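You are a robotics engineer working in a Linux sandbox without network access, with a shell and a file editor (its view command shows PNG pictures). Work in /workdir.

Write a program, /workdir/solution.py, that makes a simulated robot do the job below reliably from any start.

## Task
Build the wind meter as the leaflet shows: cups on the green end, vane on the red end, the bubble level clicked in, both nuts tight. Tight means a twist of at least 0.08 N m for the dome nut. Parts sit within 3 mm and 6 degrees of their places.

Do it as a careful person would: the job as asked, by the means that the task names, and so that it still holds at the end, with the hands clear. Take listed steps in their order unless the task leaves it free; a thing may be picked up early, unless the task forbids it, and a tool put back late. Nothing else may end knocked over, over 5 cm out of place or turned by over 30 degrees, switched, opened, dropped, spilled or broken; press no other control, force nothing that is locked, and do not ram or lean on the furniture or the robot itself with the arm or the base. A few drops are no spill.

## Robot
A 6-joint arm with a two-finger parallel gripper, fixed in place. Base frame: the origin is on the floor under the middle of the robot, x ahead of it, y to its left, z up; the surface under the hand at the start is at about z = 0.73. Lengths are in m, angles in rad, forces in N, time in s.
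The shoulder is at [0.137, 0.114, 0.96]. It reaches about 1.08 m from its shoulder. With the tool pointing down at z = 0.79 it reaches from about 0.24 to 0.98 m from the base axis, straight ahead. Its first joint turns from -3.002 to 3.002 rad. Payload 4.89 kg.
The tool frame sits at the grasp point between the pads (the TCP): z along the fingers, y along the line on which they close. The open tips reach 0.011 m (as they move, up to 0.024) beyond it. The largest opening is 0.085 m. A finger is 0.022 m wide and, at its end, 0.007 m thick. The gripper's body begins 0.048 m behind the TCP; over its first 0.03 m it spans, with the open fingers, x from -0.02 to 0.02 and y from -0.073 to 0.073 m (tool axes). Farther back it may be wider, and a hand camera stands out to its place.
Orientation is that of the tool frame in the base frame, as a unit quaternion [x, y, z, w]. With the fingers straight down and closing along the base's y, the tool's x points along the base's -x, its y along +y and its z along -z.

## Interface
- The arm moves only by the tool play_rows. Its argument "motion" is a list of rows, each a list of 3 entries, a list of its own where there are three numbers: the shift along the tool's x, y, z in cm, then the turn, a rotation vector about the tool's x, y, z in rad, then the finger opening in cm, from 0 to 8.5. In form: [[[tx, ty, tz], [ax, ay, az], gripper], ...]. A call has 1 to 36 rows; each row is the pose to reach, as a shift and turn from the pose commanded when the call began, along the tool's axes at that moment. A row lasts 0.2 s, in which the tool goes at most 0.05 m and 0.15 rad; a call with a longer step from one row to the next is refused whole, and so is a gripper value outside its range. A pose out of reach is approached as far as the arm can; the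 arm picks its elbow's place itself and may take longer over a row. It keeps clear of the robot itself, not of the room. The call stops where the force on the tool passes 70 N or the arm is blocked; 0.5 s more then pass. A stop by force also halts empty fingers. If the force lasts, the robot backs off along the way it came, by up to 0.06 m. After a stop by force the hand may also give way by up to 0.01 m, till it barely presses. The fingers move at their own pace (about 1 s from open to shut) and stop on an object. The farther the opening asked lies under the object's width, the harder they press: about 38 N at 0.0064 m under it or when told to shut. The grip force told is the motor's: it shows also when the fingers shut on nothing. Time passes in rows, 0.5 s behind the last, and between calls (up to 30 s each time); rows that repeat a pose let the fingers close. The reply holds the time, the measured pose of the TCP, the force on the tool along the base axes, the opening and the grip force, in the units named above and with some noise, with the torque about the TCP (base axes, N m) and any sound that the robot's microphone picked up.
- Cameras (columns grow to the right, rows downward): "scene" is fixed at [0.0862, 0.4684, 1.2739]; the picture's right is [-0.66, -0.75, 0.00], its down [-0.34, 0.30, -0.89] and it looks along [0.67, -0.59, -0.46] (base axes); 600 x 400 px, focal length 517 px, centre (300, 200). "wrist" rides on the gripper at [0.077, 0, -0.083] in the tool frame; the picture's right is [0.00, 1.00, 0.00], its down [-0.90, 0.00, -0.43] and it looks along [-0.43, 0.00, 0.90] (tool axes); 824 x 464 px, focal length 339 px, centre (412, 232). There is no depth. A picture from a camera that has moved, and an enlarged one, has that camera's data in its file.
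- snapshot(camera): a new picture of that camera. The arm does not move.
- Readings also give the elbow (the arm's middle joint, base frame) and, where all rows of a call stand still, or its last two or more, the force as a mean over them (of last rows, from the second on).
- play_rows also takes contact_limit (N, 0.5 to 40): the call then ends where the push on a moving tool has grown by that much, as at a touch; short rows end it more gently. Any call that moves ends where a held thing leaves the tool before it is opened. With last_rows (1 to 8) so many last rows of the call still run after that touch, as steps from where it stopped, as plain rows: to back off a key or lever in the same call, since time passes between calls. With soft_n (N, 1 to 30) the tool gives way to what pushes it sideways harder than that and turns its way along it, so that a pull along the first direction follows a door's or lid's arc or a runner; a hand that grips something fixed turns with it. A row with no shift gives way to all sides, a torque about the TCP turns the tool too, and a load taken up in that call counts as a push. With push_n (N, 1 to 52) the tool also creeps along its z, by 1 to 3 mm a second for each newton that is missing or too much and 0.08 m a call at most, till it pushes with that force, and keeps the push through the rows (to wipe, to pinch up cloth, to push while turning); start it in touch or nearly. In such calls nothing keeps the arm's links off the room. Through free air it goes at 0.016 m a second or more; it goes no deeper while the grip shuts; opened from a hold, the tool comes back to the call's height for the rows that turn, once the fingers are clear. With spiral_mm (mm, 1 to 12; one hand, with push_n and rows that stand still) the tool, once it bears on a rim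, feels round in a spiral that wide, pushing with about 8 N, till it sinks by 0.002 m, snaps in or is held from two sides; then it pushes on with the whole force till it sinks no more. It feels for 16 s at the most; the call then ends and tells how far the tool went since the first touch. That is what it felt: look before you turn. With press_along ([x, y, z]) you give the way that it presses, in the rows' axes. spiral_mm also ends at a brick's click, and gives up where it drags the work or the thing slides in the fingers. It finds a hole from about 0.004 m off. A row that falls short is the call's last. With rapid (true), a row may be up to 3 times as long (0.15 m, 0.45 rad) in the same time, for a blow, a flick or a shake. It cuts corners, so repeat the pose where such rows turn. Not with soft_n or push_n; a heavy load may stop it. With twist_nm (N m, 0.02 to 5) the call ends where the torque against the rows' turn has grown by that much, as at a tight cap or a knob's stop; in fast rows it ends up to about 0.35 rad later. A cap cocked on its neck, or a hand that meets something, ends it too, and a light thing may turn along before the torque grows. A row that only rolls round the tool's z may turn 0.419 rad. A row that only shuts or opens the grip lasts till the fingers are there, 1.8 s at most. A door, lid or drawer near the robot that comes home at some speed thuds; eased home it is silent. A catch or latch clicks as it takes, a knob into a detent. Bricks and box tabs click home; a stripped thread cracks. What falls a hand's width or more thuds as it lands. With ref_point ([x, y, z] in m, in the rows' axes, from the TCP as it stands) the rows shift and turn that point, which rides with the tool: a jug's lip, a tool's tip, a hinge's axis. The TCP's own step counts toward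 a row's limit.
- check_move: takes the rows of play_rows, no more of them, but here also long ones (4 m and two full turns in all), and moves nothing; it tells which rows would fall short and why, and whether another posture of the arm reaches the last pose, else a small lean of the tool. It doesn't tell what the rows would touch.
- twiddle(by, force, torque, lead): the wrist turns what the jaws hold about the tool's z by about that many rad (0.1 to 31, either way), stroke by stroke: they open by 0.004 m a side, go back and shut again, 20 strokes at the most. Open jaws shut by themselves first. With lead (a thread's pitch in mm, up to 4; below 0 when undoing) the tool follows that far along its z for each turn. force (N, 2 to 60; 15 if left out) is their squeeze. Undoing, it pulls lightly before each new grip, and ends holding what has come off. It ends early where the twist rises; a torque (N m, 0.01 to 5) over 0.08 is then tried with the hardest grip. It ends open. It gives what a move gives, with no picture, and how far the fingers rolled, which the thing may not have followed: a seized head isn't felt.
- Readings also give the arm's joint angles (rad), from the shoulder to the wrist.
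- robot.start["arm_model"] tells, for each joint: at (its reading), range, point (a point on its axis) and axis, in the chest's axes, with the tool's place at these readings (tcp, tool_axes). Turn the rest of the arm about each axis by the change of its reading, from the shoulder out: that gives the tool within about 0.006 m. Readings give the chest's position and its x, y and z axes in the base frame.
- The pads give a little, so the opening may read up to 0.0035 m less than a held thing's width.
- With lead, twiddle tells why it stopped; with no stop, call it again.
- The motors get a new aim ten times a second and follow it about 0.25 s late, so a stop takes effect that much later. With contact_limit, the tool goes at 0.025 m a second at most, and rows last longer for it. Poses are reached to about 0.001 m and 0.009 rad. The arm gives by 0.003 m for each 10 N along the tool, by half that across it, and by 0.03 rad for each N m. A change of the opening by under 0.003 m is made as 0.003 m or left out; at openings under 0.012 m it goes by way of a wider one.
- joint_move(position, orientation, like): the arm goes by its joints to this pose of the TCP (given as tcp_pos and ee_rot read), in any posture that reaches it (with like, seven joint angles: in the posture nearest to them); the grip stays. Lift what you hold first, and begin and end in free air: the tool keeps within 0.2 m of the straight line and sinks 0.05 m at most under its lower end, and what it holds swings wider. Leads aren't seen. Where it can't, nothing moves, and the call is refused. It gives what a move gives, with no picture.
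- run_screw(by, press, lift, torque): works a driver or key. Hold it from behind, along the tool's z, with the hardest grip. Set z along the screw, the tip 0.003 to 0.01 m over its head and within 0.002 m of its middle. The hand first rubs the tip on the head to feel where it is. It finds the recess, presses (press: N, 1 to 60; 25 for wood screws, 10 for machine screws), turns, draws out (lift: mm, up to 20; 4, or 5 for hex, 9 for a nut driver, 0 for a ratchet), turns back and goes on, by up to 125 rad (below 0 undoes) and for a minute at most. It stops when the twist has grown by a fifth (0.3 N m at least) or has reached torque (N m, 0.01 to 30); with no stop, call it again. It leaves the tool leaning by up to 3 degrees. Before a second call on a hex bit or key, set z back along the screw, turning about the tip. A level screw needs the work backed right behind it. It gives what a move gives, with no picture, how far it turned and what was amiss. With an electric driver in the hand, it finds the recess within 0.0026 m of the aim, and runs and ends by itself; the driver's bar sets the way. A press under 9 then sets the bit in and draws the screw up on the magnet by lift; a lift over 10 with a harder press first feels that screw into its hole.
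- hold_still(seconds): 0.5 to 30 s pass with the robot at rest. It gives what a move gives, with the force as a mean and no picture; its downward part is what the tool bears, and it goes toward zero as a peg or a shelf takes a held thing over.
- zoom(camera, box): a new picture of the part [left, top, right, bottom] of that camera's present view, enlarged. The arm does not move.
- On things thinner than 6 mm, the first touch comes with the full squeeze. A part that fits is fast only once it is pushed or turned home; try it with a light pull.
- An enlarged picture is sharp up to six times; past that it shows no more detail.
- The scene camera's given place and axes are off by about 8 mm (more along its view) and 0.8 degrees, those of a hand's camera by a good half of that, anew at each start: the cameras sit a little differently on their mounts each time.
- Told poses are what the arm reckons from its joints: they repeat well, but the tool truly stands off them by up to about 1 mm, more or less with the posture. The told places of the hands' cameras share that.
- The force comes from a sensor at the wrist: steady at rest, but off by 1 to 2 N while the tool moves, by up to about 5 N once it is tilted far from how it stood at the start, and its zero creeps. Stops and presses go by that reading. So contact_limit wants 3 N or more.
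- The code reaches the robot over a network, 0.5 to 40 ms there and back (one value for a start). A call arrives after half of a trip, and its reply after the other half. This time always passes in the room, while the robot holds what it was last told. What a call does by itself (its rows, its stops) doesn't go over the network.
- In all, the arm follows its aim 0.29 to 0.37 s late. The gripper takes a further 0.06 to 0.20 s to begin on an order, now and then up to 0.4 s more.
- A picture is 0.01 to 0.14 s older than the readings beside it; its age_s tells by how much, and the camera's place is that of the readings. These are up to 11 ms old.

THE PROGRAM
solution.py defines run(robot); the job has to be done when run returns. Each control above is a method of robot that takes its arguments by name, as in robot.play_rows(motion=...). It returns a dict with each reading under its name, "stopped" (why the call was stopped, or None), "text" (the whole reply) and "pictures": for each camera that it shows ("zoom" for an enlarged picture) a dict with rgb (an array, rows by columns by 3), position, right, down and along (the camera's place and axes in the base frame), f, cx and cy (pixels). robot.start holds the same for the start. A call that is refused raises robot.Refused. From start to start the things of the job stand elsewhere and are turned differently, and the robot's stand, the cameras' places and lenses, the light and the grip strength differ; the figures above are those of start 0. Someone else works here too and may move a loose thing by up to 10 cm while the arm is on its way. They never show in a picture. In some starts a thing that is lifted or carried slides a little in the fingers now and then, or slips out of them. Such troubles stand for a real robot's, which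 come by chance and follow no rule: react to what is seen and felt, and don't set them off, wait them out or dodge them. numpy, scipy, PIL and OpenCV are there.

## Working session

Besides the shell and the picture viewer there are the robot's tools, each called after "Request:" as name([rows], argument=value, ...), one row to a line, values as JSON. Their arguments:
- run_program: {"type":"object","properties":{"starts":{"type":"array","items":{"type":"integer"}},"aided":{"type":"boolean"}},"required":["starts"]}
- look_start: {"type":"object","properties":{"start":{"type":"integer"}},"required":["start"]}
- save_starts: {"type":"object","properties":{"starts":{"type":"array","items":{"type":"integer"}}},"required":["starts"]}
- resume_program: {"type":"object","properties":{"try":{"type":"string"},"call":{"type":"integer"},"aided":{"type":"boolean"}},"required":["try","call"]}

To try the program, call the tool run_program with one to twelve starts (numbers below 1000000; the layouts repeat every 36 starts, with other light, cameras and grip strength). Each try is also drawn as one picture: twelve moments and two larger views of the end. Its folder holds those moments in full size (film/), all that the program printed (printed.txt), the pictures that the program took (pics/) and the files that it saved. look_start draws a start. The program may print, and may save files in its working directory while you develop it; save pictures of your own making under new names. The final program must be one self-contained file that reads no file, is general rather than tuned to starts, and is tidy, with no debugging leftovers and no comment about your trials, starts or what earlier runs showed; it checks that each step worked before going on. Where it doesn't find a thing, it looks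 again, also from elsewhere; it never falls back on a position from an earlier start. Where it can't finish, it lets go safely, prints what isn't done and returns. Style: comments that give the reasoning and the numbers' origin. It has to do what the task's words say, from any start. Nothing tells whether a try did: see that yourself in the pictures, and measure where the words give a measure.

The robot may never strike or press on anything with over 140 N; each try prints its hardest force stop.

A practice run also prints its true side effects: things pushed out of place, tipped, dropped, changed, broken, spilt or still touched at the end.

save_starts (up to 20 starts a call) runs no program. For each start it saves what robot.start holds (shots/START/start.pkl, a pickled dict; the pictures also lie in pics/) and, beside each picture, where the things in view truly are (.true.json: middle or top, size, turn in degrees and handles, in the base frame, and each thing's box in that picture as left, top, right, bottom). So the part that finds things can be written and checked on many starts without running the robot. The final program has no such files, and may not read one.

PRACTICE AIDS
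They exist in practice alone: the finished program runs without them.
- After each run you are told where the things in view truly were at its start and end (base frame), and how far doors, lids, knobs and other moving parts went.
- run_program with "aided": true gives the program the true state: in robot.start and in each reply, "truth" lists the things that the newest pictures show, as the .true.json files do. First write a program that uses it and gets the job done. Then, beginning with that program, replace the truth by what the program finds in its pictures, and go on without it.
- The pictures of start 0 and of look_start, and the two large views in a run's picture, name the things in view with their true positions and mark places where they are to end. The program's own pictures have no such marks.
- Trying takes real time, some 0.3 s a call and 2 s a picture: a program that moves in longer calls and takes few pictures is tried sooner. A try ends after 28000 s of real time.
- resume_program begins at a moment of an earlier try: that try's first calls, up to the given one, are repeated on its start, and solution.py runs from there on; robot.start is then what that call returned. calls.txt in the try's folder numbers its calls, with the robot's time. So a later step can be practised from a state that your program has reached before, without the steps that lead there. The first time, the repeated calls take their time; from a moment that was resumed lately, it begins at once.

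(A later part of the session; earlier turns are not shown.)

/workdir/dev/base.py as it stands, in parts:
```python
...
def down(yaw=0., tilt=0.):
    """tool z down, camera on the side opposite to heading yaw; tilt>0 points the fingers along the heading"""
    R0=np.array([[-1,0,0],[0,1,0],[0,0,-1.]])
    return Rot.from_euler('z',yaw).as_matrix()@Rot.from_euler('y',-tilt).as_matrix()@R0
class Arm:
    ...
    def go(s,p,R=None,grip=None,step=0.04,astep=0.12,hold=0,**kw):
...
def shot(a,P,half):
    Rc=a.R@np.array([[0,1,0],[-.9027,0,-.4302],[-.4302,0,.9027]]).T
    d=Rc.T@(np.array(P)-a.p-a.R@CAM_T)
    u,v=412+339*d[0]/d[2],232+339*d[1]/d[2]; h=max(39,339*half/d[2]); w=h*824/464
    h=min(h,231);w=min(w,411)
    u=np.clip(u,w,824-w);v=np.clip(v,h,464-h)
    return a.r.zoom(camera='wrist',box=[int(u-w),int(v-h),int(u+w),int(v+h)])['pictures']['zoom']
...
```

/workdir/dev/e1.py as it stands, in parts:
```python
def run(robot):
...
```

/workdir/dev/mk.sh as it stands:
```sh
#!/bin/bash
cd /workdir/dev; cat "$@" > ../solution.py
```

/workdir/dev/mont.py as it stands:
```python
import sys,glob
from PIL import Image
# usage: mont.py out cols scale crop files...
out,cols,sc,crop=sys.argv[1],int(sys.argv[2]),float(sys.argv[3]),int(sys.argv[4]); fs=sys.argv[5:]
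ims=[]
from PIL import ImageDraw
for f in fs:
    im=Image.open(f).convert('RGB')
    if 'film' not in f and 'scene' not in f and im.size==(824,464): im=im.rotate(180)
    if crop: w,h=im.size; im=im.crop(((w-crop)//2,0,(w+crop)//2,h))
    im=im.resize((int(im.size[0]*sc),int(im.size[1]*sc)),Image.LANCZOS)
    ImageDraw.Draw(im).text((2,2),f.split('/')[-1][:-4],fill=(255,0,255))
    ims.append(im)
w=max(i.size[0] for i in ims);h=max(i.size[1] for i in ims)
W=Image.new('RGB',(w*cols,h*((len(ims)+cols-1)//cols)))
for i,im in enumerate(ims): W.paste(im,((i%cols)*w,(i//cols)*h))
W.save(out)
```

Request:
run_program(starts=[1,3,4,5,6,7,8,9,12,16], aided=true)

```text
start 1: the program ran to its end; ended at 54 s after 39 calls; force stops 0; side effects: none; picture: runs/007_start1/film.png
truly, at the start (base frame, m): cross arm on its foot middle [0.818, -0.025, 0.806], turned -90.0 degrees; speed sensor middle [0.648, -0.2, 0.742], turned 15.0 degrees; tall housing middle [0.669, 0.083, 0.763], turned -34.0 degrees; ball bearing middle [0.703, 0.155, 0.752], turned -90.0 degrees; cup hub middle [0.706, 0.269, 0.749], turned 113.0 degrees; wind cup middle [0.94, 0.293, 0.744], turned 158.0 degrees; wind cup middle [0.818, 0.26, 0.751], turned 157.0 degrees; wind cup middle [0.646, 0.194, 0.744], turned 56.0 degrees; direction sensor middle [0.917, 0.028, 0.742], turned -108.0 degrees; short housing middle [0.909, -0.363, 0.752], turned 66.0 degrees; ball bearing middle [0.703, -0.205, 0.752], turned -90.0 degrees; vane hub middle [0.641, -0.273, 0.749], turned -132.0 degrees; vane tail middle [0.806, -0.29, 0.783], turned -90.0 degrees; vane pointer middle [0.881, -0.267, 0.761], turned -90.0 degrees; dome nut middle [0.677, 0.334, 0.747], turned 109.0 degrees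; dome nut middle [0.729, -0.292, 0.747], turned -156.0 degrees
truly, at the end (base frame, m): cross arm on its foot middle [0.818, -0.025, 0.806], turned -90.0 degrees; speed sensor middle [0.648, -0.2, 0.742], turned 15.0 degrees; tall housing middle [0.669, 0.083, 0.763], turned -34.0 degrees; ball bearing middle [0.703, 0.155, 0.752], turned -90.0 degrees; cup hub middle [0.706, 0.269, 0.749], turned 113.0 degrees; wind cup middle [0.94, 0.293, 0.744], turned 158.0 degrees; wind cup middle [0.818, 0.26, 0.751], turned 157.0 degrees; wind cup middle [0.646, 0.194, 0.744], turned 56.0 degrees; direction sensor middle [0.917, 0.028, 0.742], turned -108.0 degrees; short housing middle [0.909, -0.363, 0.752], turned 66.0 degrees; ball bearing middle [0.703, -0.205, 0.752], turned -90.0 degrees; vane hub middle [0.641, -0.273, 0.749], turned -132.0 degrees; vane tail middle [0.806, -0.29, 0.783], turned -90.0 degrees; vane pointer middle [0.881, -0.267, 0.761], turned -90.0 degrees; dome nut middle [0.677, 0.334, 0.747], turned 109.0 degrees; dome nut middle [0.729, -0.292, 0.747], turned -156.0 degrees
wall 33

start 3: the program ran to its end; ended at 30 s after 21 calls; force stops 0; side effects: none; picture: runs/007_start3/film.png
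truly, at the start (base frame, m): cross arm on its foot middle [0.91, 0.012, 0.806], turned -55.0 degrees; speed sensor middle [0.728, 0.335, 0.742], turned 65.0 degrees; tall housing middle [0.698, 0.129, 0.763], turned 105.0 degrees; ball bearing middle [0.753, 0.155, 0.752], turned -90.0 degrees; cup hub middle [0.936, 0.342, 0.749], turned -128.0 degrees; wind cup middle [1.027, 0.267, 0.743], turned -51.0 degrees; wind cup middle [0.9, 0.226, 0.764], turned 90.0 degrees; wind cup middle [0.838, 0.226, 0.764], turned 90.0 degrees; direction sensor middle [0.683, -0.269, 0.742], turned 148.0 degrees; short housing middle [0.716, 0.007, 0.752], turned 179.0 degrees; ball bearing middle [0.753, -0.205, 0.752], turned -90.0 degrees; vane hub middle [0.684, -0.37, 0.749], turned -178.0 degrees; vane tail middle [0.856, -0.29, 0.783], turned -90.0 degrees; vane pointer middle [0.931, -0.267, 0.761], turned -90.0 degrees; dome nut middle [0.701, 0.199, 0.747], turned 100.0 degrees; dome nut middle [0.751, -0.395, 0.747], turned 147.0 degrees
truly, at the end (base frame, m): cross arm on its foot middle [0.91, 0.012, 0.806], turned -55.0 degrees; speed sensor middle [0.728, 0.335, 0.742], turned 65.0 degrees; tall housing middle [0.698, 0.129, 0.763], turned 105.0 degrees; ball bearing middle [0.753, 0.155, 0.752], turned -90.0 degrees; cup hub middle [0.936, 0.342, 0.749], turned -128.0 degrees; wind cup middle [1.027, 0.267, 0.743], turned -51.0 degrees; wind cup middle [0.9, 0.226, 0.764], turned 90.0 degrees; wind cup middle [0.838, 0.226, 0.764], turned 90.0 degrees; direction sensor middle [0.683, -0.269, 0.742], turned 148.0 degrees; short housing middle [0.716, 0.007, 0.752], turned 179.0 degrees; ball bearing middle [0.753, -0.205, 0.752], turned -90.0 degrees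; vane hub middle [0.684, -0.37, 0.749], turned -178.0 degrees; vane tail middle [0.856, -0.29, 0.783], turned -90.0 degrees; vane pointer middle [0.931, -0.267, 0.761], turned -90.0 degrees; dome nut middle [0.701, 0.199, 0.747], turned 100.0 degrees; dome nut middle [0.751, -0.395, 0.747], turned 147.0 degrees
wall 20

start 4: the program ran to its end; ended at 52 s after 39 calls; force stops 0; side effects: none; picture: runs/007_start4/film.png
truly, at the start (base frame, m): cross arm on its foot middle [0.768, 0.025, 0.806], turned -90.0 degrees; speed sensor middle [0.58, 0.377, 0.742], turned -127.0 degrees; tall housing middle [0.579, 0.118, 0.763], turned -153.0 degrees; ball bearing middle [0.653, 0.205, 0.752], turned -90.0 degrees; cup hub middle [0.891, 0.046, 0.749], turned 78.0 degrees; wind cup middle [0.9, 0.258, 0.744], turned -80.0 degrees; wind cup middle [0.848, 0.31, 0.748], turned 144.0 degrees; wind cup middle [0.613, 0.235, 0.744], turned 104.0 degrees; direction sensor middle [0.583, -0.025, 0.742], turned -161.0 degrees; short housing middle [0.719, -0.352, 0.752], turned 9.0 degrees; ball bearing middle [0.653, -0.155, 0.752], turned -90.0 degrees; vane hub middle [0.631, -0.278, 0.749], turned 88.0 degrees; vane tail middle [0.756, -0.24, 0.783], turned -90.0 degrees; vane pointer middle [0.831, -0.217, 0.761], turned -90.0 degrees; dome nut middle [0.637, 0.379, 0.747], turned -77.0 degrees; dome nut middle [0.589, -0.203, 0.747], turned 163.0 degrees
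truly, at the end (base frame, m): cross arm on its foot middle [0.768, 0.025, 0.806], turned -90.0 degrees; speed sensor middle [0.58, 0.377, 0.742], turned -127.0 degrees; tall housing middle [0.579, 0.118, 0.763], turned -153.0 degrees; ball bearing middle [0.653, 0.205, 0.752], turned -90.0 degrees; cup hub middle [0.891, 0.046, 0.749], turned 78.0 degrees; wind cup middle [0.9, 0.258, 0.744], turned -80.0 degrees; wind cup middle [0.848, 0.31, 0.748], turned 144.0 degrees; wind cup middle [0.613, 0.235, 0.744], turned 104.0 degrees; direction sensor middle [0.583, -0.025, 0.742], turned -161.0 degrees; short housing middle [0.719, -0.352, 0.752], turned 9.0 degrees; ball bearing middle [0.653, -0.155, 0.752], turned -90.0 degrees; vane hub middle [0.631, -0.278, 0.749], turned 88.0 degrees; vane tail middle [0.756, -0.24, 0.783], turned -90.0 degrees; vane pointer middle [0.831, -0.217, 0.761], turned -90.0 degrees; dome nut middle [0.637, 0.379, 0.747], turned -77.0 degrees; dome nut middle [0.589, -0.203, 0.747], turned 163.0 degrees
wall 33

start 5: the program ran to its end; ended at 30 s after 21 calls; force stops 0; side effects: none; picture: runs/007_start5/film.png
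truly, at the start (base frame, m): cross arm on its foot middle [0.813, -0.176, 0.806], turned -90.0 degrees; speed sensor middle [0.643, -0.112, 0.742], turned 92.0 degrees; tall housing middle [0.88, 0.166, 0.763], turned -59.0 degrees; ball bearing middle [0.698, 0.004, 0.752], turned -90.0 degrees; cup hub middle [0.628, 0.105, 0.749], turned -29.0 degrees; wind cup middle [0.97, 0.154, 0.743], turned 51.0 degrees; wind cup middle [0.845, 0.075, 0.764], turned 90.0 degrees; wind cup middle [0.783, 0.075, 0.764], turned 90.0 degrees; direction sensor middle [0.679, -0.167, 0.742], turned 98.0 degrees; short housing middle [0.639, -0.339, 0.752], turned 32.0 degrees; ball bearing middle [0.698, -0.356, 0.752], turned -90.0 degrees; vane hub middle [0.931, -0.41, 0.749], turned -98.0 degrees; vane tail middle [0.8, -0.441, 0.783], turned -90.0 degrees; vane pointer middle [0.875, -0.418, 0.761], turned -90.0 degrees; dome nut middle [0.696, 0.223, 0.747], turned 88.0 degrees; dome nut middle [0.635, -0.558, 0.747], turned 2.0 degrees
truly, at the end (base frame, m): cross arm on its foot middle [0.813, -0.176, 0.806], turned -90.0 degrees; speed sensor middle [0.643, -0.112, 0.742], turned 92.0 degrees; tall housing middle [0.88, 0.166, 0.763], turned -59.0 degrees; ball bearing middle [0.698, 0.004, 0.752], turned -90.0 degrees; cup hub middle [0.628, 0.105, 0.749], turned -29.0 degrees; wind cup middle [0.97, 0.154, 0.743], turned 51.0 degrees; wind cup middle [0.845, 0.075, 0.764], turned 90.0 degrees; wind cup middle [0.783, 0.075, 0.764], turned 90.0 degrees; direction sensor middle [0.679, -0.167, 0.742], turned 98.0 degrees; short housing middle [0.639, -0.339, 0.752], turned 32.0 degrees; ball bearing middle [0.698, -0.356, 0.752], turned -90.0 degrees; vane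 hub middle [0.931, -0.41, 0.749], turned -98.0 degrees; vane tail middle [0.8, -0.441, 0.783], turned -90.0 degrees; vane pointer middle [0.875, -0.418, 0.761], turned -90.0 degrees; dome nut middle [0.696, 0.223, 0.747], turned 88.0 degrees; dome nut middle [0.635, -0.558, 0.747], turned 2.0 degrees
wall 19

start 6: the program ran to its end; ended at 54 s after 39 calls; force stops 0; side effects: none; picture: runs/007_start6/film.png
truly, at the start (base frame, m): cross arm on its foot middle [0.49, 0.525, 0.806], turned -45.0 degrees; speed sensor middle [0.529, 0.662, 0.742], turned 17.0 degrees; tall housing middle [0.151, 0.625, 0.763], turned 78.0 degrees; ball bearing middle [0.281, 0.571, 0.752], turned -45.0 degrees; cup hub middle [0.211, 0.542, 0.749], turned -14.0 degrees; wind cup middle [0.417, 0.848, 0.738], turned -55.0 degrees; wind cup middle [0.36, 0.74, 0.751], turned 57.0 degrees; wind cup middle [0.289, 0.66, 0.75], turned 79.0 degrees; direction sensor middle [0.43, 0.325, 0.742], turned 19.0 degrees; short housing middle [0.759, 0.438, 0.752], turned 93.0 degrees; ball bearing middle [0.536, 0.317, 0.752], turned -45.0 degrees; vane hub middle [0.69, 0.515, 0.749], turned 16.0 degrees; vane tail middle [0.669, 0.329, 0.783], turned -45.0 degrees; vane pointer middle [0.705, 0.399, 0.761], turned -45.0 degrees; dome nut middle [0.294, 0.45, 0.747], turned -159.0 degrees; dome nut middle [0.628, 0.189, 0.747], turned 41.0 degrees
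truly, at the end (base frame, m): cross arm on its foot middle [0.49, 0.525, 0.806], turned -45.0 degrees; speed sensor middle [0.529, 0.662, 0.742], turned 17.0 degrees; tall housing middle [0.151, 0.625, 0.763], turned 78.0 degrees; ball bearing middle [0.281, 0.571, 0.752], turned -45.0 degrees; cup hub middle [0.211, 0.542, 0.749], turned -14.0 degrees; wind cup middle [0.417, 0.848, 0.738], turned -55.0 degrees; wind cup middle [0.36, 0.74, 0.751], turned 57.0 degrees; wind cup middle [0.289, 0.66, 0.75], turned 79.0 degrees; direction sensor middle [0.43, 0.325, 0.742], turned 19.0 degrees; short housing middle [0.759, 0.438, 0.752], turned 93.0 degrees; ball bearing middle [0.536, 0.317, 0.752], turned -45.0 degrees; vane hub middle [0.69, 0.515, 0.749], turned 16.0 degrees; vane tail middle [0.669, 0.329, 0.783], turned -45.0 degrees; vane pointer middle [0.705, 0.399, 0.761], turned -45.0 degrees; dome nut middle [0.294, 0.45, 0.747], turned -159.0 degrees; dome nut middle [0.628, 0.189, 0.747], turned 41.0 degrees
wall 35

start 7: the program ran to its end; ended at 56 s after 39 calls; force stops 0; side effects: none; picture: runs/007_start7/film.png
truly, at the start (base frame, m): cross arm on its foot middle [0.818, -0.075, 0.806], turned -90.0 degrees; speed sensor middle [0.653, -0.069, 0.742], turned -109.0 degrees; tall housing middle [0.907, -0.169, 0.763], turned 113.0 degrees; ball bearing middle [0.703, 0.105, 0.752], turned -90.0 degrees; cup hub middle [0.936, 0.038, 0.749], turned 107.0 degrees; wind cup middle [1.013, 0.206, 0.736], turned 99.0 degrees; wind cup middle [0.849, 0.192, 0.749], turned -66.0 degrees; wind cup middle [0.719, 0.163, 0.744], turned 1.0 degrees; direction sensor middle [0.958, -0.104, 0.742], turned -131.0 degrees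; short housing middle [0.651, 0.009, 0.752], turned -2.0 degrees; ball bearing middle [0.703, -0.255, 0.752], turned -90.0 degrees; vane hub middle [0.948, -0.283, 0.749], turned 85.0 degrees; vane tail middle [0.805, -0.34, 0.783], turned -90.0 degrees; vane pointer middle [0.88, -0.317, 0.761], turned -90.0 degrees; dome nut middle [0.709, 0.319, 0.747], turned -23.0 degrees; dome nut middle [0.639, -0.33, 0.747], turned -171.0 degrees
truly, at the end (base frame, m): cross arm on its foot middle [0.818, -0.075, 0.806], turned -90.0 degrees; speed sensor middle [0.653, -0.069, 0.742], turned -109.0 degrees; tall housing middle [0.907, -0.169, 0.763], turned 113.0 degrees; ball bearing middle [0.703, 0.105, 0.752], turned -90.0 degrees; cup hub middle [0.936, 0.038, 0.749], turned 107.0 degrees; wind cup middle [1.013, 0.206, 0.736], turned 99.0 degrees; wind cup middle [0.849, 0.192, 0.749], turned -66.0 degrees; wind cup middle [0.719, 0.163, 0.744], turned 1.0 degrees; direction sensor middle [0.958, -0.104, 0.742], turned -131.0 degrees; short housing middle [0.651, 0.009, 0.752], turned -2.0 degrees; ball bearing middle [0.703, -0.255, 0.752], turned -90.0 degrees; vane hub middle [0.948, -0.283, 0.749], turned 85.0 degrees; vane tail middle [0.805, -0.34, 0.783], turned -90.0 degrees; vane pointer middle [0.88, -0.317, 0.761], turned -90.0 degrees; dome nut middle [0.709, 0.319, 0.747], turned -23.0 degrees; dome nut middle [0.639, -0.33, 0.747], turned -171.0 degrees
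wall 36

start 8: the program ran to its end; ended at 42 s after 30 calls; force stops 0; side effects: none; picture: runs/007_start8/film.png
truly, at the start (base frame, m): cross arm on its foot middle [0.835, -0.056, 0.806], turned -99.0 degrees; speed sensor middle [0.967, -0.015, 0.742], turned 33.0 degrees; tall housing middle [0.671, 0.004, 0.763], turned 28.0 degrees; ball bearing middle [0.703, 0.105, 0.752], turned -90.0 degrees; cup hub middle [0.646, 0.219, 0.749], turned -26.0 degrees; wind cup middle [0.874, 0.279, 0.744], turned -40.0 degrees; wind cup middle [0.85, 0.176, 0.764], turned 90.0 degrees; wind cup middle [0.76, 0.15, 0.752], turned 100.0 degrees; direction sensor middle [0.689, -0.099, 0.742], turned -100.0 degrees; short housing middle [0.956, -0.348, 0.752], turned 55.0 degrees; ball bearing middle [0.703, -0.255, 0.752], turned -90.0 degrees; vane hub middle [0.64, -0.174, 0.749], turned -133.0 degrees; vane tail middle [0.806, -0.34, 0.783], turned -90.0 degrees; vane pointer middle [0.881, -0.317, 0.761], turned -90.0 degrees; dome nut middle [0.685, 0.157, 0.747], turned -120.0 degrees; dome nut middle [0.642, -0.065, 0.747], turned 158.0 degrees
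truly, at the end (base frame, m): cross arm on its foot middle [0.835, -0.056, 0.806], turned -99.0 degrees; speed sensor middle [0.967, -0.015, 0.742], turned 33.0 degrees; tall housing middle [0.671, 0.004, 0.763], turned 28.0 degrees; ball bearing middle [0.703, 0.105, 0.752], turned -90.0 degrees; cup hub middle [0.646, 0.219, 0.749], turned -26.0 degrees; wind cup middle [0.874, 0.279, 0.744], turned -40.0 degrees; wind cup middle [0.85, 0.176, 0.764], turned 90.0 degrees; wind cup middle [0.76, 0.15, 0.752], turned 100.0 degrees; direction sensor middle [0.689, -0.099, 0.742], turned -100.0 degrees; short housing middle [0.956, -0.348, 0.752], turned 55.0 degrees; ball bearing middle [0.703, -0.255, 0.752], turned -90.0 degrees; vane hub middle [0.64, -0.174, 0.749], turned -133.0 degrees; vane tail middle [0.806, -0.34, 0.783], turned -90.0 degrees; vane pointer middle [0.881, -0.317, 0.761], turned -90.0 degrees; dome nut middle [0.685, 0.157, 0.747], turned -120.0 degrees; dome nut middle [0.642, -0.065, 0.747], turned 158.0 degrees
wall 27

start 9: the program ran to its end; ended at 31 s after 21 calls; force stops 0; side effects: none; picture: runs/007_start9/film.png
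truly, at the start (base frame, m): cross arm on its foot middle [0.379, -0.638, 0.806], turned -136.0 degrees; speed sensor middle [0.22, -0.615, 0.742], turned 72.0 degrees; tall housing middle [0.432, -0.778, 0.763], turned -54.0 degrees; ball bearing middle [0.428, -0.43, 0.752], turned -136.0 degrees; cup hub middle [0.516, -0.371, 0.749], turned -69.0 degrees; wind cup middle [0.652, -0.484, 0.746], turned 158.0 degrees; wind cup middle [0.582, -0.486, 0.764], turned 44.0 degrees; wind cup middle [0.539, -0.441, 0.764], turned 44.0 degrees; direction sensor middle [0.553, -0.673, 0.742], turned 158.0 degrees; short housing middle [0.478, -0.727, 0.752], turned 77.0 degrees; ball bearing middle [0.17, -0.68, 0.752], turned -136.0 degrees; vane hub middle [0.358, -0.806, 0.749], turned -128.0 degrees; vane tail middle [0.18, -0.813, 0.783], turned -136.0 degrees; vane pointer middle [0.249, -0.851, 0.761], turned -136.0 degrees; dome nut middle [0.333, -0.416, 0.747], turned 51.0 degrees; dome nut middle [0.236, -0.547, 0.747], turned 90.0 degrees
truly, at the end (base frame, m): cross arm on its foot middle [0.379, -0.638, 0.806], turned -136.0 degrees; speed sensor middle [0.22, -0.615, 0.742], turned 72.0 degrees; tall housing middle [0.432, -0.778, 0.763], turned -54.0 degrees; ball bearing middle [0.428, -0.43, 0.752], turned -136.0 degrees; cup hub middle [0.516, -0.371, 0.749], turned -69.0 degrees; wind cup middle [0.652, -0.484, 0.746], turned 158.0 degrees; wind cup middle [0.582, -0.486, 0.764], turned 44.0 degrees; wind cup middle [0.539, -0.441, 0.764], turned 44.0 degrees; direction sensor middle [0.553, -0.673, 0.742], turned 158.0 degrees; short housing middle [0.478, -0.727, 0.752], turned 77.0 degrees; ball bearing middle [0.17, -0.68, 0.752], turned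 -136.0 degrees; vane hub middle [0.358, -0.806, 0.749], turned -128.0 degrees; vane tail middle [0.18, -0.813, 0.783], turned -136.0 degrees; vane pointer middle [0.249, -0.851, 0.761], turned -136.0 degrees; dome nut middle [0.333, -0.416, 0.747], turned 51.0 degrees; dome nut middle [0.236, -0.547, 0.747], turned 90.0 degrees
wall 20

start 12: the program ran to its end; ended at 29 s after 21 calls; force stops 0; side effects: none; picture: runs/007_start12/film.png
truly, at the start (base frame, m): cross arm on its foot middle [0.908, -0.006, 0.806], turned 126.0 degrees; speed sensor middle [0.886, 0.165, 0.742], turned 147.0 degrees; tall housing middle [0.685, 0.204, 0.763], turned -94.0 degrees; ball bearing middle [0.753, 0.205, 0.752], turned -90.0 degrees; cup hub middle [0.848, 0.406, 0.749], turned -73.0 degrees; wind cup middle [1.041, 0.304, 0.739], turned 102.0 degrees; wind cup middle [0.9, 0.276, 0.764], turned 90.0 degrees; wind cup middle [0.838, 0.276, 0.764], turned 90.0 degrees; direction sensor middle [0.701, 0.284, 0.742], turned -5.0 degrees; short housing middle [1.008, -0.23, 0.752], turned 23.0 degrees; ball bearing middle [0.753, -0.155, 0.752], turned -90.0 degrees; vane hub middle [0.712, -0.091, 0.749], turned 143.0 degrees; vane tail middle [0.856, -0.24, 0.783], turned -90.0 degrees; vane pointer middle [0.931, -0.217, 0.761], turned -90.0 degrees; dome nut middle [0.827, 0.167, 0.747], turned 171.0 degrees; dome nut middle [0.743, -0.25, 0.747], turned -54.0 degrees
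truly, at the end (base frame, m): cross arm on its foot middle [0.908, -0.006, 0.806], turned 126.0 degrees; speed sensor middle [0.886, 0.165, 0.742], turned 147.0 degrees; tall housing middle [0.685, 0.204, 0.763], turned -94.0 degrees; ball bearing middle [0.753, 0.205, 0.752], turned -90.0 degrees; cup hub middle [0.848, 0.406, 0.749], turned -73.0 degrees; wind cup middle [1.041, 0.304, 0.739], turned 102.0 degrees; wind cup middle [0.9, 0.276, 0.764], turned 90.0 degrees; wind cup middle [0.838, 0.276, 0.764], turned 90.0 degrees; direction sensor middle [0.701, 0.284, 0.742], turned -5.0 degrees; short housing middle [1.008, -0.23, 0.752], turned 23.0 degrees; ball bearing middle [0.753, -0.155, 0.752], turned -90.0 degrees; vane hub middle [0.712, -0.091, 0.749], turned 143.0 degrees; vane tail middle [0.856, -0.24, 0.783], turned -90.0 degrees; vane pointer middle [0.931, -0.217, 0.761], turned -90.0 degrees; dome nut middle [0.827, 0.167, 0.747], turned 171.0 degrees; dome nut middle [0.743, -0.25, 0.747], turned -54.0 degrees
wall 19

start 16: the program ran to its end; ended at 41 s after 30 calls; force stops 0; side effects: none; picture: runs/007_start16/film.png
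truly, at the start (base frame, m): cross arm on its foot middle [0.768, -0.075, 0.806], turned -90.0 degrees; speed sensor middle [0.683, 0.057, 0.742], turned -139.0 degrees; tall housing middle [0.9, -0.074, 0.763], turned 89.0 degrees; ball bearing middle [0.653, 0.105, 0.752], turned -90.0 degrees; cup hub middle [0.686, 0.296, 0.749], turned 32.0 degrees; wind cup middle [0.942, 0.214, 0.739], turned 54.0 degrees; wind cup middle [0.828, 0.209, 0.747], turned 124.0 degrees; wind cup middle [0.738, 0.176, 0.764], turned 90.0 degrees; direction sensor middle [0.924, -0.162, 0.742], turned -174.0 degrees; short housing middle [0.858, 0.038, 0.752], turned 90.0 degrees; ball bearing middle [0.653, -0.255, 0.752], turned -90.0 degrees; vane hub middle [0.603, -0.389, 0.749], turned 27.0 degrees; vane tail middle [0.756, -0.34, 0.783], turned -90.0 degrees; vane pointer middle [0.831, -0.317, 0.761], turned -90.0 degrees; dome nut middle [0.604, 0.297, 0.747], turned -77.0 degrees; dome nut middle [0.583, -0.258, 0.747], turned -132.0 degrees
truly, at the end (base frame, m): cross arm on its foot middle [0.768, -0.075, 0.806], turned -90.0 degrees; speed sensor middle [0.683, 0.057, 0.742], turned -139.0 degrees; tall housing middle [0.9, -0.074, 0.763], turned 89.0 degrees; ball bearing middle [0.653, 0.105, 0.752], turned -90.0 degrees; cup hub middle [0.686, 0.296, 0.749], turned 32.0 degrees; wind cup middle [0.942, 0.214, 0.739], turned 54.0 degrees; wind cup middle [0.828, 0.209, 0.747], turned 124.0 degrees; wind cup middle [0.738, 0.176, 0.764], turned 90.0 degrees; direction sensor middle [0.924, -0.162, 0.742], turned -174.0 degrees; short housing middle [0.858, 0.038, 0.752], turned 90.0 degrees; ball bearing middle [0.653, -0.255, 0.752], turned -90.0 degrees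; vane hub middle [0.603, -0.389, 0.749], turned 27.0 degrees; vane tail middle [0.756, -0.34, 0.783], turned -90.0 degrees; vane pointer middle [0.831, -0.317, 0.761], turned -90.0 degrees; dome nut middle [0.604, 0.297, 0.747], turned -77.0 degrees; dome nut middle [0.583, -0.258, 0.747], turned -132.0 degrees
wall 26
```

```bash
cd /workdir; ls runs
```

```text
002_start0
003_start0
004_start0
005_start0
006_start0
007_start1
007_start12
007_start16
007_start3
007_start4
007_start5
007_start6
007_start7
007_start8
007_start9
```

```bash
cd /workdir; python3 - <<'EOF'
import glob,subprocess
fs=[]
for s in [1,3,4,5,6,7,8,9,12,16]:
    z=sorted(glob.glob(f'runs/007_start{s}/pics/*zoom.png'))[6:]
    for i in range(0,len(z),3): fs.append((s,z[i:i+3]))
keep=[f for s,g in fs for f in g[:2]]
print([s for s,g in fs])
subprocess.run(['python3','dev/mont.py','pics/m.png','6','0.55','520']+keep)
EOF
```

```text
[1, 1, 1, 3, 4, 4, 4, 5, 6, 6, 6, 7, 7, 7, 8, 8, 9, 12, 16, 16]
```

View /workdir/pics/m.png

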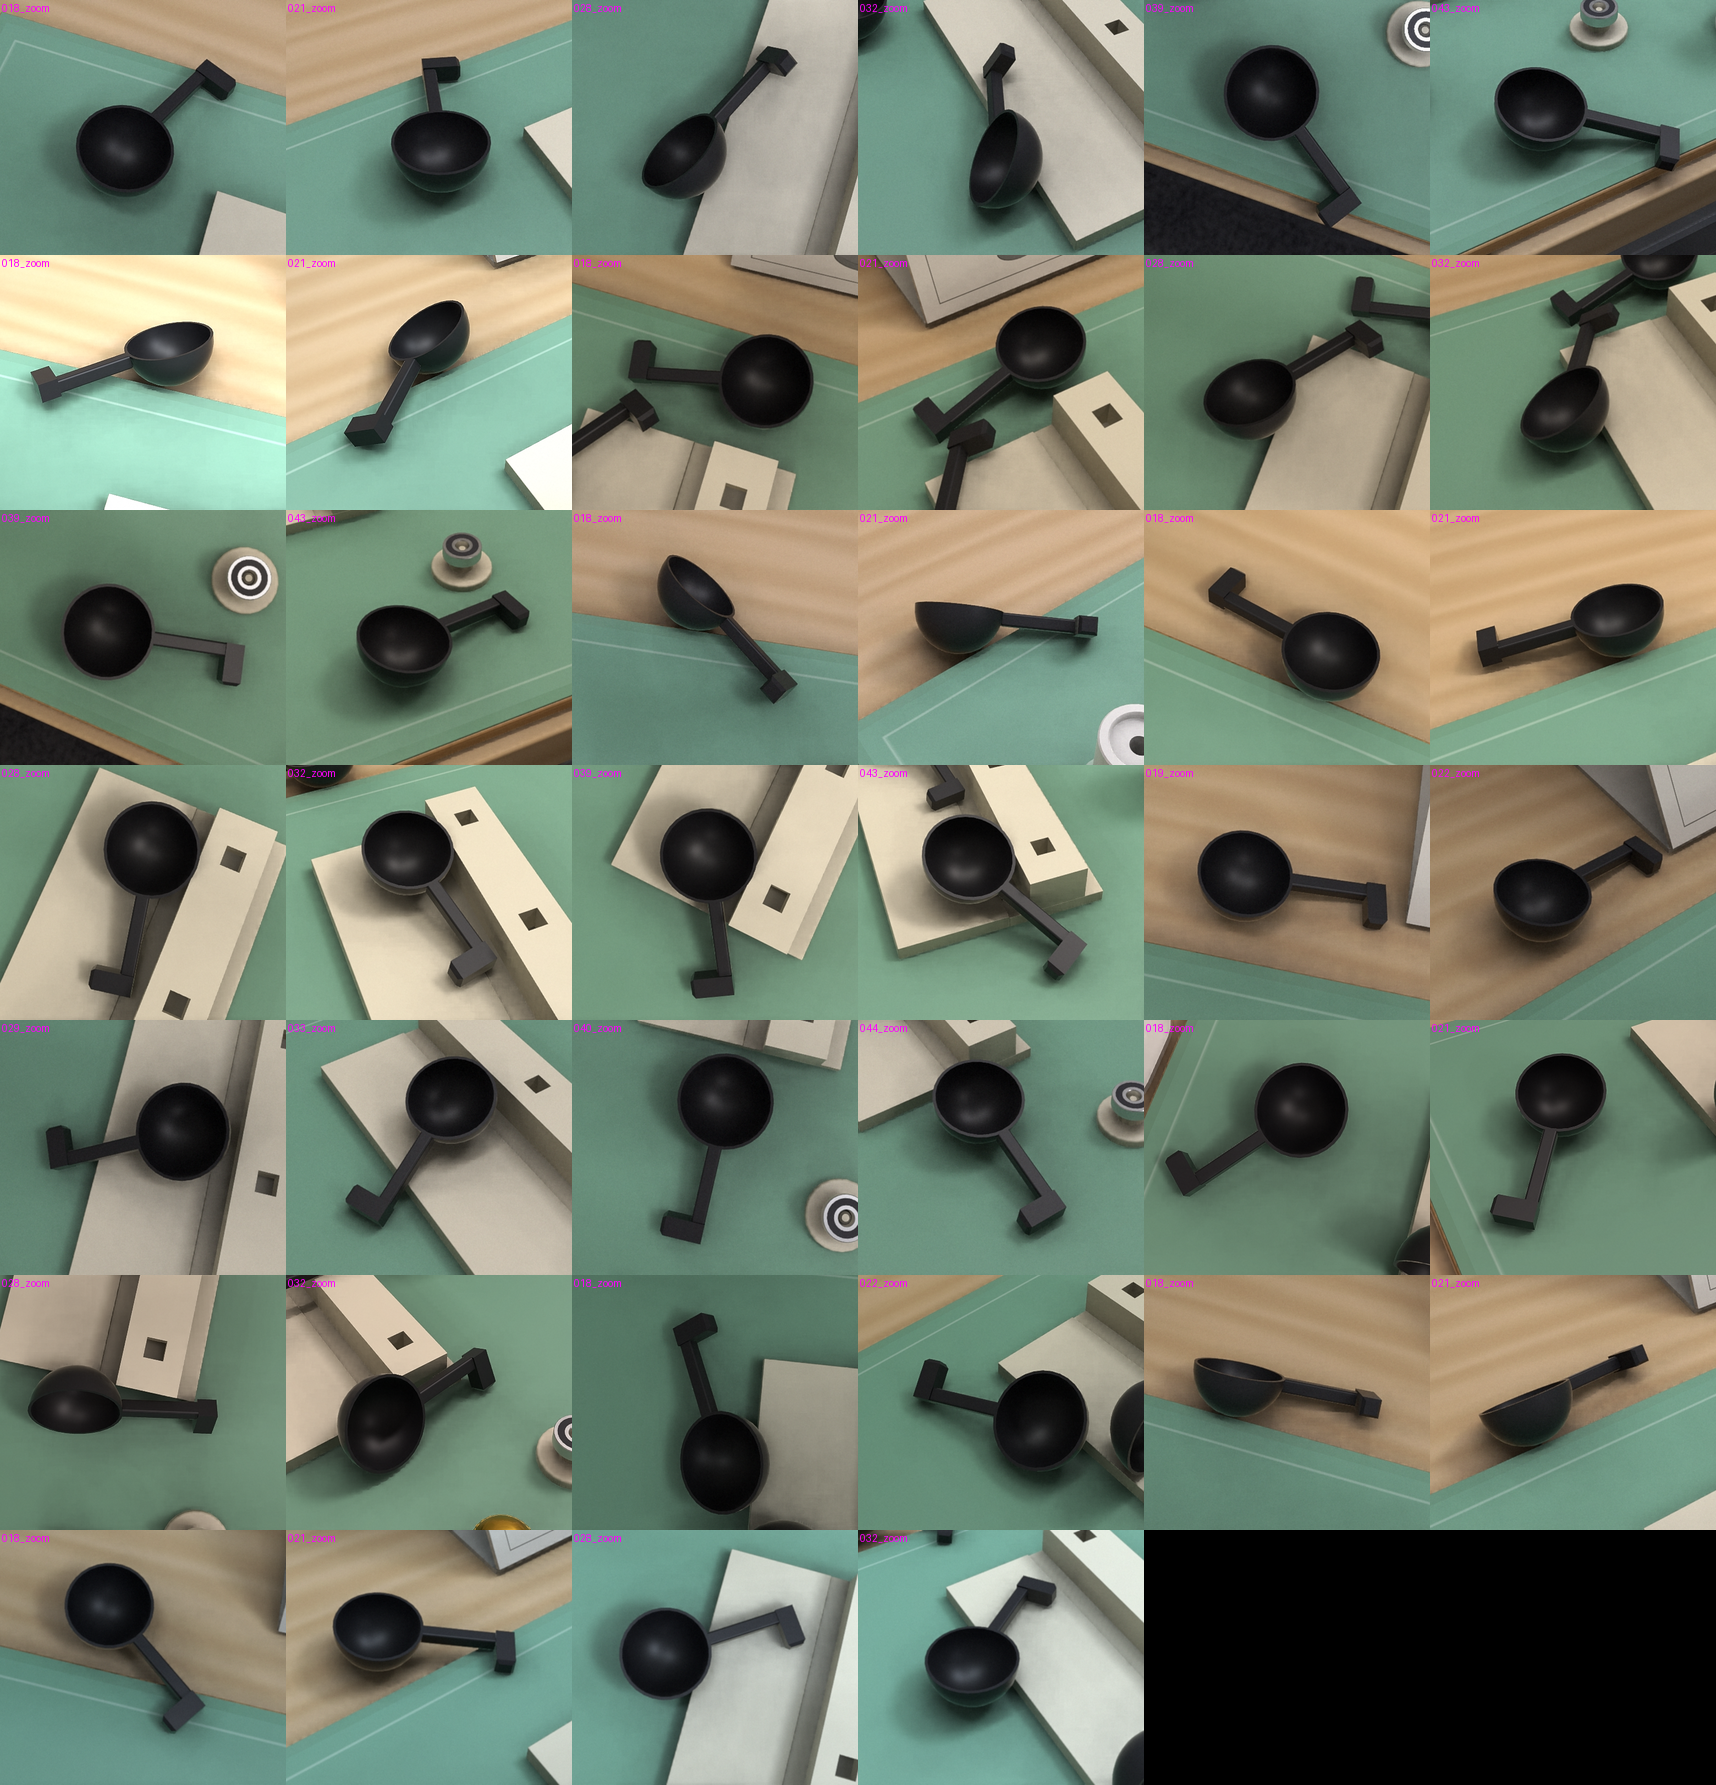

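```bash
cd /workdir/dev; cat > t1.py <<'EOF'
exec(open('/workdir/dev/base.py').read())
import pickle
L=[]
for s in range(18):
    st=pickle.load(open(f'/workdir/shots/{s}/start.pkl','rb')); p=st['pictures']['wrist']
    R=Rot.from_quat(st['ee_rot']).as_matrix()
    L.append(np.r_[R.T@(p['position']-st['tcp_pos']),R.T@p['along'],R.T@p['right'],p['f']])
L=np.array(L);print(np.round(L.mean(0),5).tolist(),L.std(0))
EOF
python3 t1.py
cat > e1.py <<'EOF'
def run(robot):
    a=Arm(robot)
    P=[t['centre'] for t in robot.start['truth'] if t['name']=='ball bearing'][0]; P=np.array(P)+[0,0,.003]
    a.go([P[0],P[1],.98])
    for h,off,yaws in((.15,.0,(-1.5,-.75,0,.75,1.5)),(.06,0,(1.5,.75,0,-.75,-1.5))):
        for y in yaws:
            r=a.go(P+[0,0,h],down(y),hold=2); shot(a,P,.02)
    for y,t in((0,.5),(0,.25),(.8,.5),(-.8,.5)):
        R=down(y,t); a.go(P-R[:,2]*.09,R,hold=2); shot(a,P,.02)
    for d in ([.05,0,0],[0,.1,0],[0,-.1,0],[-.1,0,0]):
        a.go(P+[0,0,.14]+np.array(d),down(0),hold=2); shot(a,P,.02)
    a.go(P+[0,-.15,.08],down(0),hold=2)
    for g in (8.5,6,4.2,2.6,1.2,0):
        r=a.go(a.p,a.R,grip=g,hold=5); print(g,r['grip_width'],r['tcp_pos'])
        robot.zoom(camera='wrist',box=[206,232,618,464])
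    r=a.go(a.p-[0,0,.11],a.R,contact_limit=3); print(r['text'])
    r=a.go(a.p+[0,0,.05],a.R); print(r['text'])
EOF
./mk.sh base.py e1.py
```

```text
[0.07682, 6e-05, -0.08225, -0.43046, 0.00053, 0.90262, 0.00041, 1.0, -0.00038, 339.0] [0.0007 0.0003 0.0014 0.0007 0.001  0.0004 0.001  0.     0.001  0.    ]
```

Request:
run_program(starts=[0], aided=true)

```text
start 0: the program ran to its end; ended at 69 s after 52 calls; force stops 0; side effects: none; picture: runs/008_start0/film.png
truly, at the start (base frame, m): cross arm on its foot middle [0.768, -0.125, 0.806], turned -90.0 degrees; speed sensor middle [0.67, 0.191, 0.742], turned 94.0 degrees; tall housing middle [0.61, 0.115, 0.763], turned 170.0 degrees; ball bearing middle [0.653, 0.055, 0.752], turned -90.0 degrees; cup hub middle [0.861, -0.017, 0.749], turned 176.0 degrees; wind cup middle [0.839, 0.267, 0.744], turned 168.0 degrees; wind cup middle [0.8, 0.126, 0.764], turned 90.0 degrees; wind cup middle [0.738, 0.126, 0.764], turned 90.0 degrees; direction sensor middle [0.911, -0.152, 0.742], turned 79.0 degrees; short housing middle [0.603, -0.113, 0.752], turned -30.0 degrees; ball bearing middle [0.653, -0.305, 0.752], turned -90.0 degrees; vane hub middle [0.672, -0.397, 0.749], turned -54.0 degrees; vane tail middle [0.756, -0.39, 0.783], turned -90.0 degrees; vane pointer middle [0.831, -0.367, 0.761], turned -90.0 degrees; dome nut middle [0.598, 0.217, 0.747], turned 125.0 degrees; dome nut middle [0.579, -0.266, 0.747], turned 99.0 degrees
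truly, at the end (base frame, m): cross arm on its foot middle [0.768, -0.125, 0.806], turned -90.0 degrees; speed sensor middle [0.67, 0.191, 0.742], turned 94.0 degrees; tall housing middle [0.61, 0.115, 0.763], turned 170.0 degrees; ball bearing middle [0.653, 0.055, 0.752], turned -90.0 degrees; cup hub middle [0.861, -0.017, 0.749], turned 176.0 degrees; wind cup middle [0.839, 0.267, 0.744], turned 168.0 degrees; wind cup middle [0.8, 0.126, 0.764], turned 90.0 degrees; wind cup middle [0.738, 0.126, 0.764], turned 90.0 degrees; direction sensor middle [0.911, -0.152, 0.742], turned 79.0 degrees; short housing middle [0.603, -0.113, 0.752], turned -30.0 degrees; ball bearing middle [0.653, -0.305, 0.752], turned -90.0 degrees; vane hub middle [0.672, -0.397, 0.749], turned -54.0 degrees; vane tail middle [0.756, -0.39, 0.783], turned -90.0 degrees; vane pointer middle [0.831, -0.367, 0.761], turned -90.0 degrees; dome nut middle [0.598, 0.217, 0.747], turned 125.0 degrees; dome nut middle [0.579, -0.266, 0.747], turned 99.0 degrees
8.5 0.0851 [0.6522, -0.095, 0.8347]
6 0.0604 [0.6522, -0.095, 0.8347]
4.2 0.0426 [0.6522, -0.095, 0.8347]
2.6 0.0262 [0.6522, -0.095, 0.8347]
1.2 0.0125 [0.6522, -0.095, 0.8347]
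0 0.0 [0.6522, -0.095, 0.8347]
clock: 68.3
tcp_pos: [0.6526, -0.0949, 0.7616]
ee_rot: [0.0, 1.0, 0.004, 0.0]
ft_force: [-0.1, -0.3, 1.3]
ft_torque: [0.04, -0.02, 0.01]
grip_width: 0.0
grasp_force: 28.5
joint angles: [-0.387, 0.602, 0.0, 1.866, 2.466, 1.566, -0.387]
elbow: [0.2851, -0.084, 1.3101]
joints allow a turn about the tool's z of: [3.316, -2.618]
chest position: [0.0001, -0.0001, 0.96]
chest axes: [[1.0, 0.0, 0.0], [0.0, 1.0, 0.0], [0.0, 0.0, 1.0]]
stopped in row 3: the force on the tool changed by as much as was asked; the commanded pose now lies on the row's line, as far along as the tool got
clock: 69.4
tcp_pos: [0.6521, -0.0949, 0.8111]
ee_rot: [0.0, 1.0, 0.004, 0.001]
ft_force: [0.4, 0.5, -0.6]
ft_torque: [-0.05, 0.05, 0.0]
grip_width: 0.0
grasp_force: 28.2
joint angles: [-0.387, 0.51, 0.0, 1.848, 2.356, 1.564, -0.387]
elbow: [0.2549, -0.0721, 1.3308]
joints allow a turn about the tool's z of: [3.316, -2.618]
chest position: [0.0001, -0.0001, 0.96]
chest axes: [[1.0, 0.0, 0.0], [0.0, 1.0, 0.0], [0.0, 0.0, 1.0]]
```

```bash
cd /workdir; python3 dev/mont.py pics/m.png 3 0.6 0 $(ls runs/008_start0/pics/*zoom.png | sed -n '1p;8p;11p;19p;22p;24p')
```

```text
(no output)
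```

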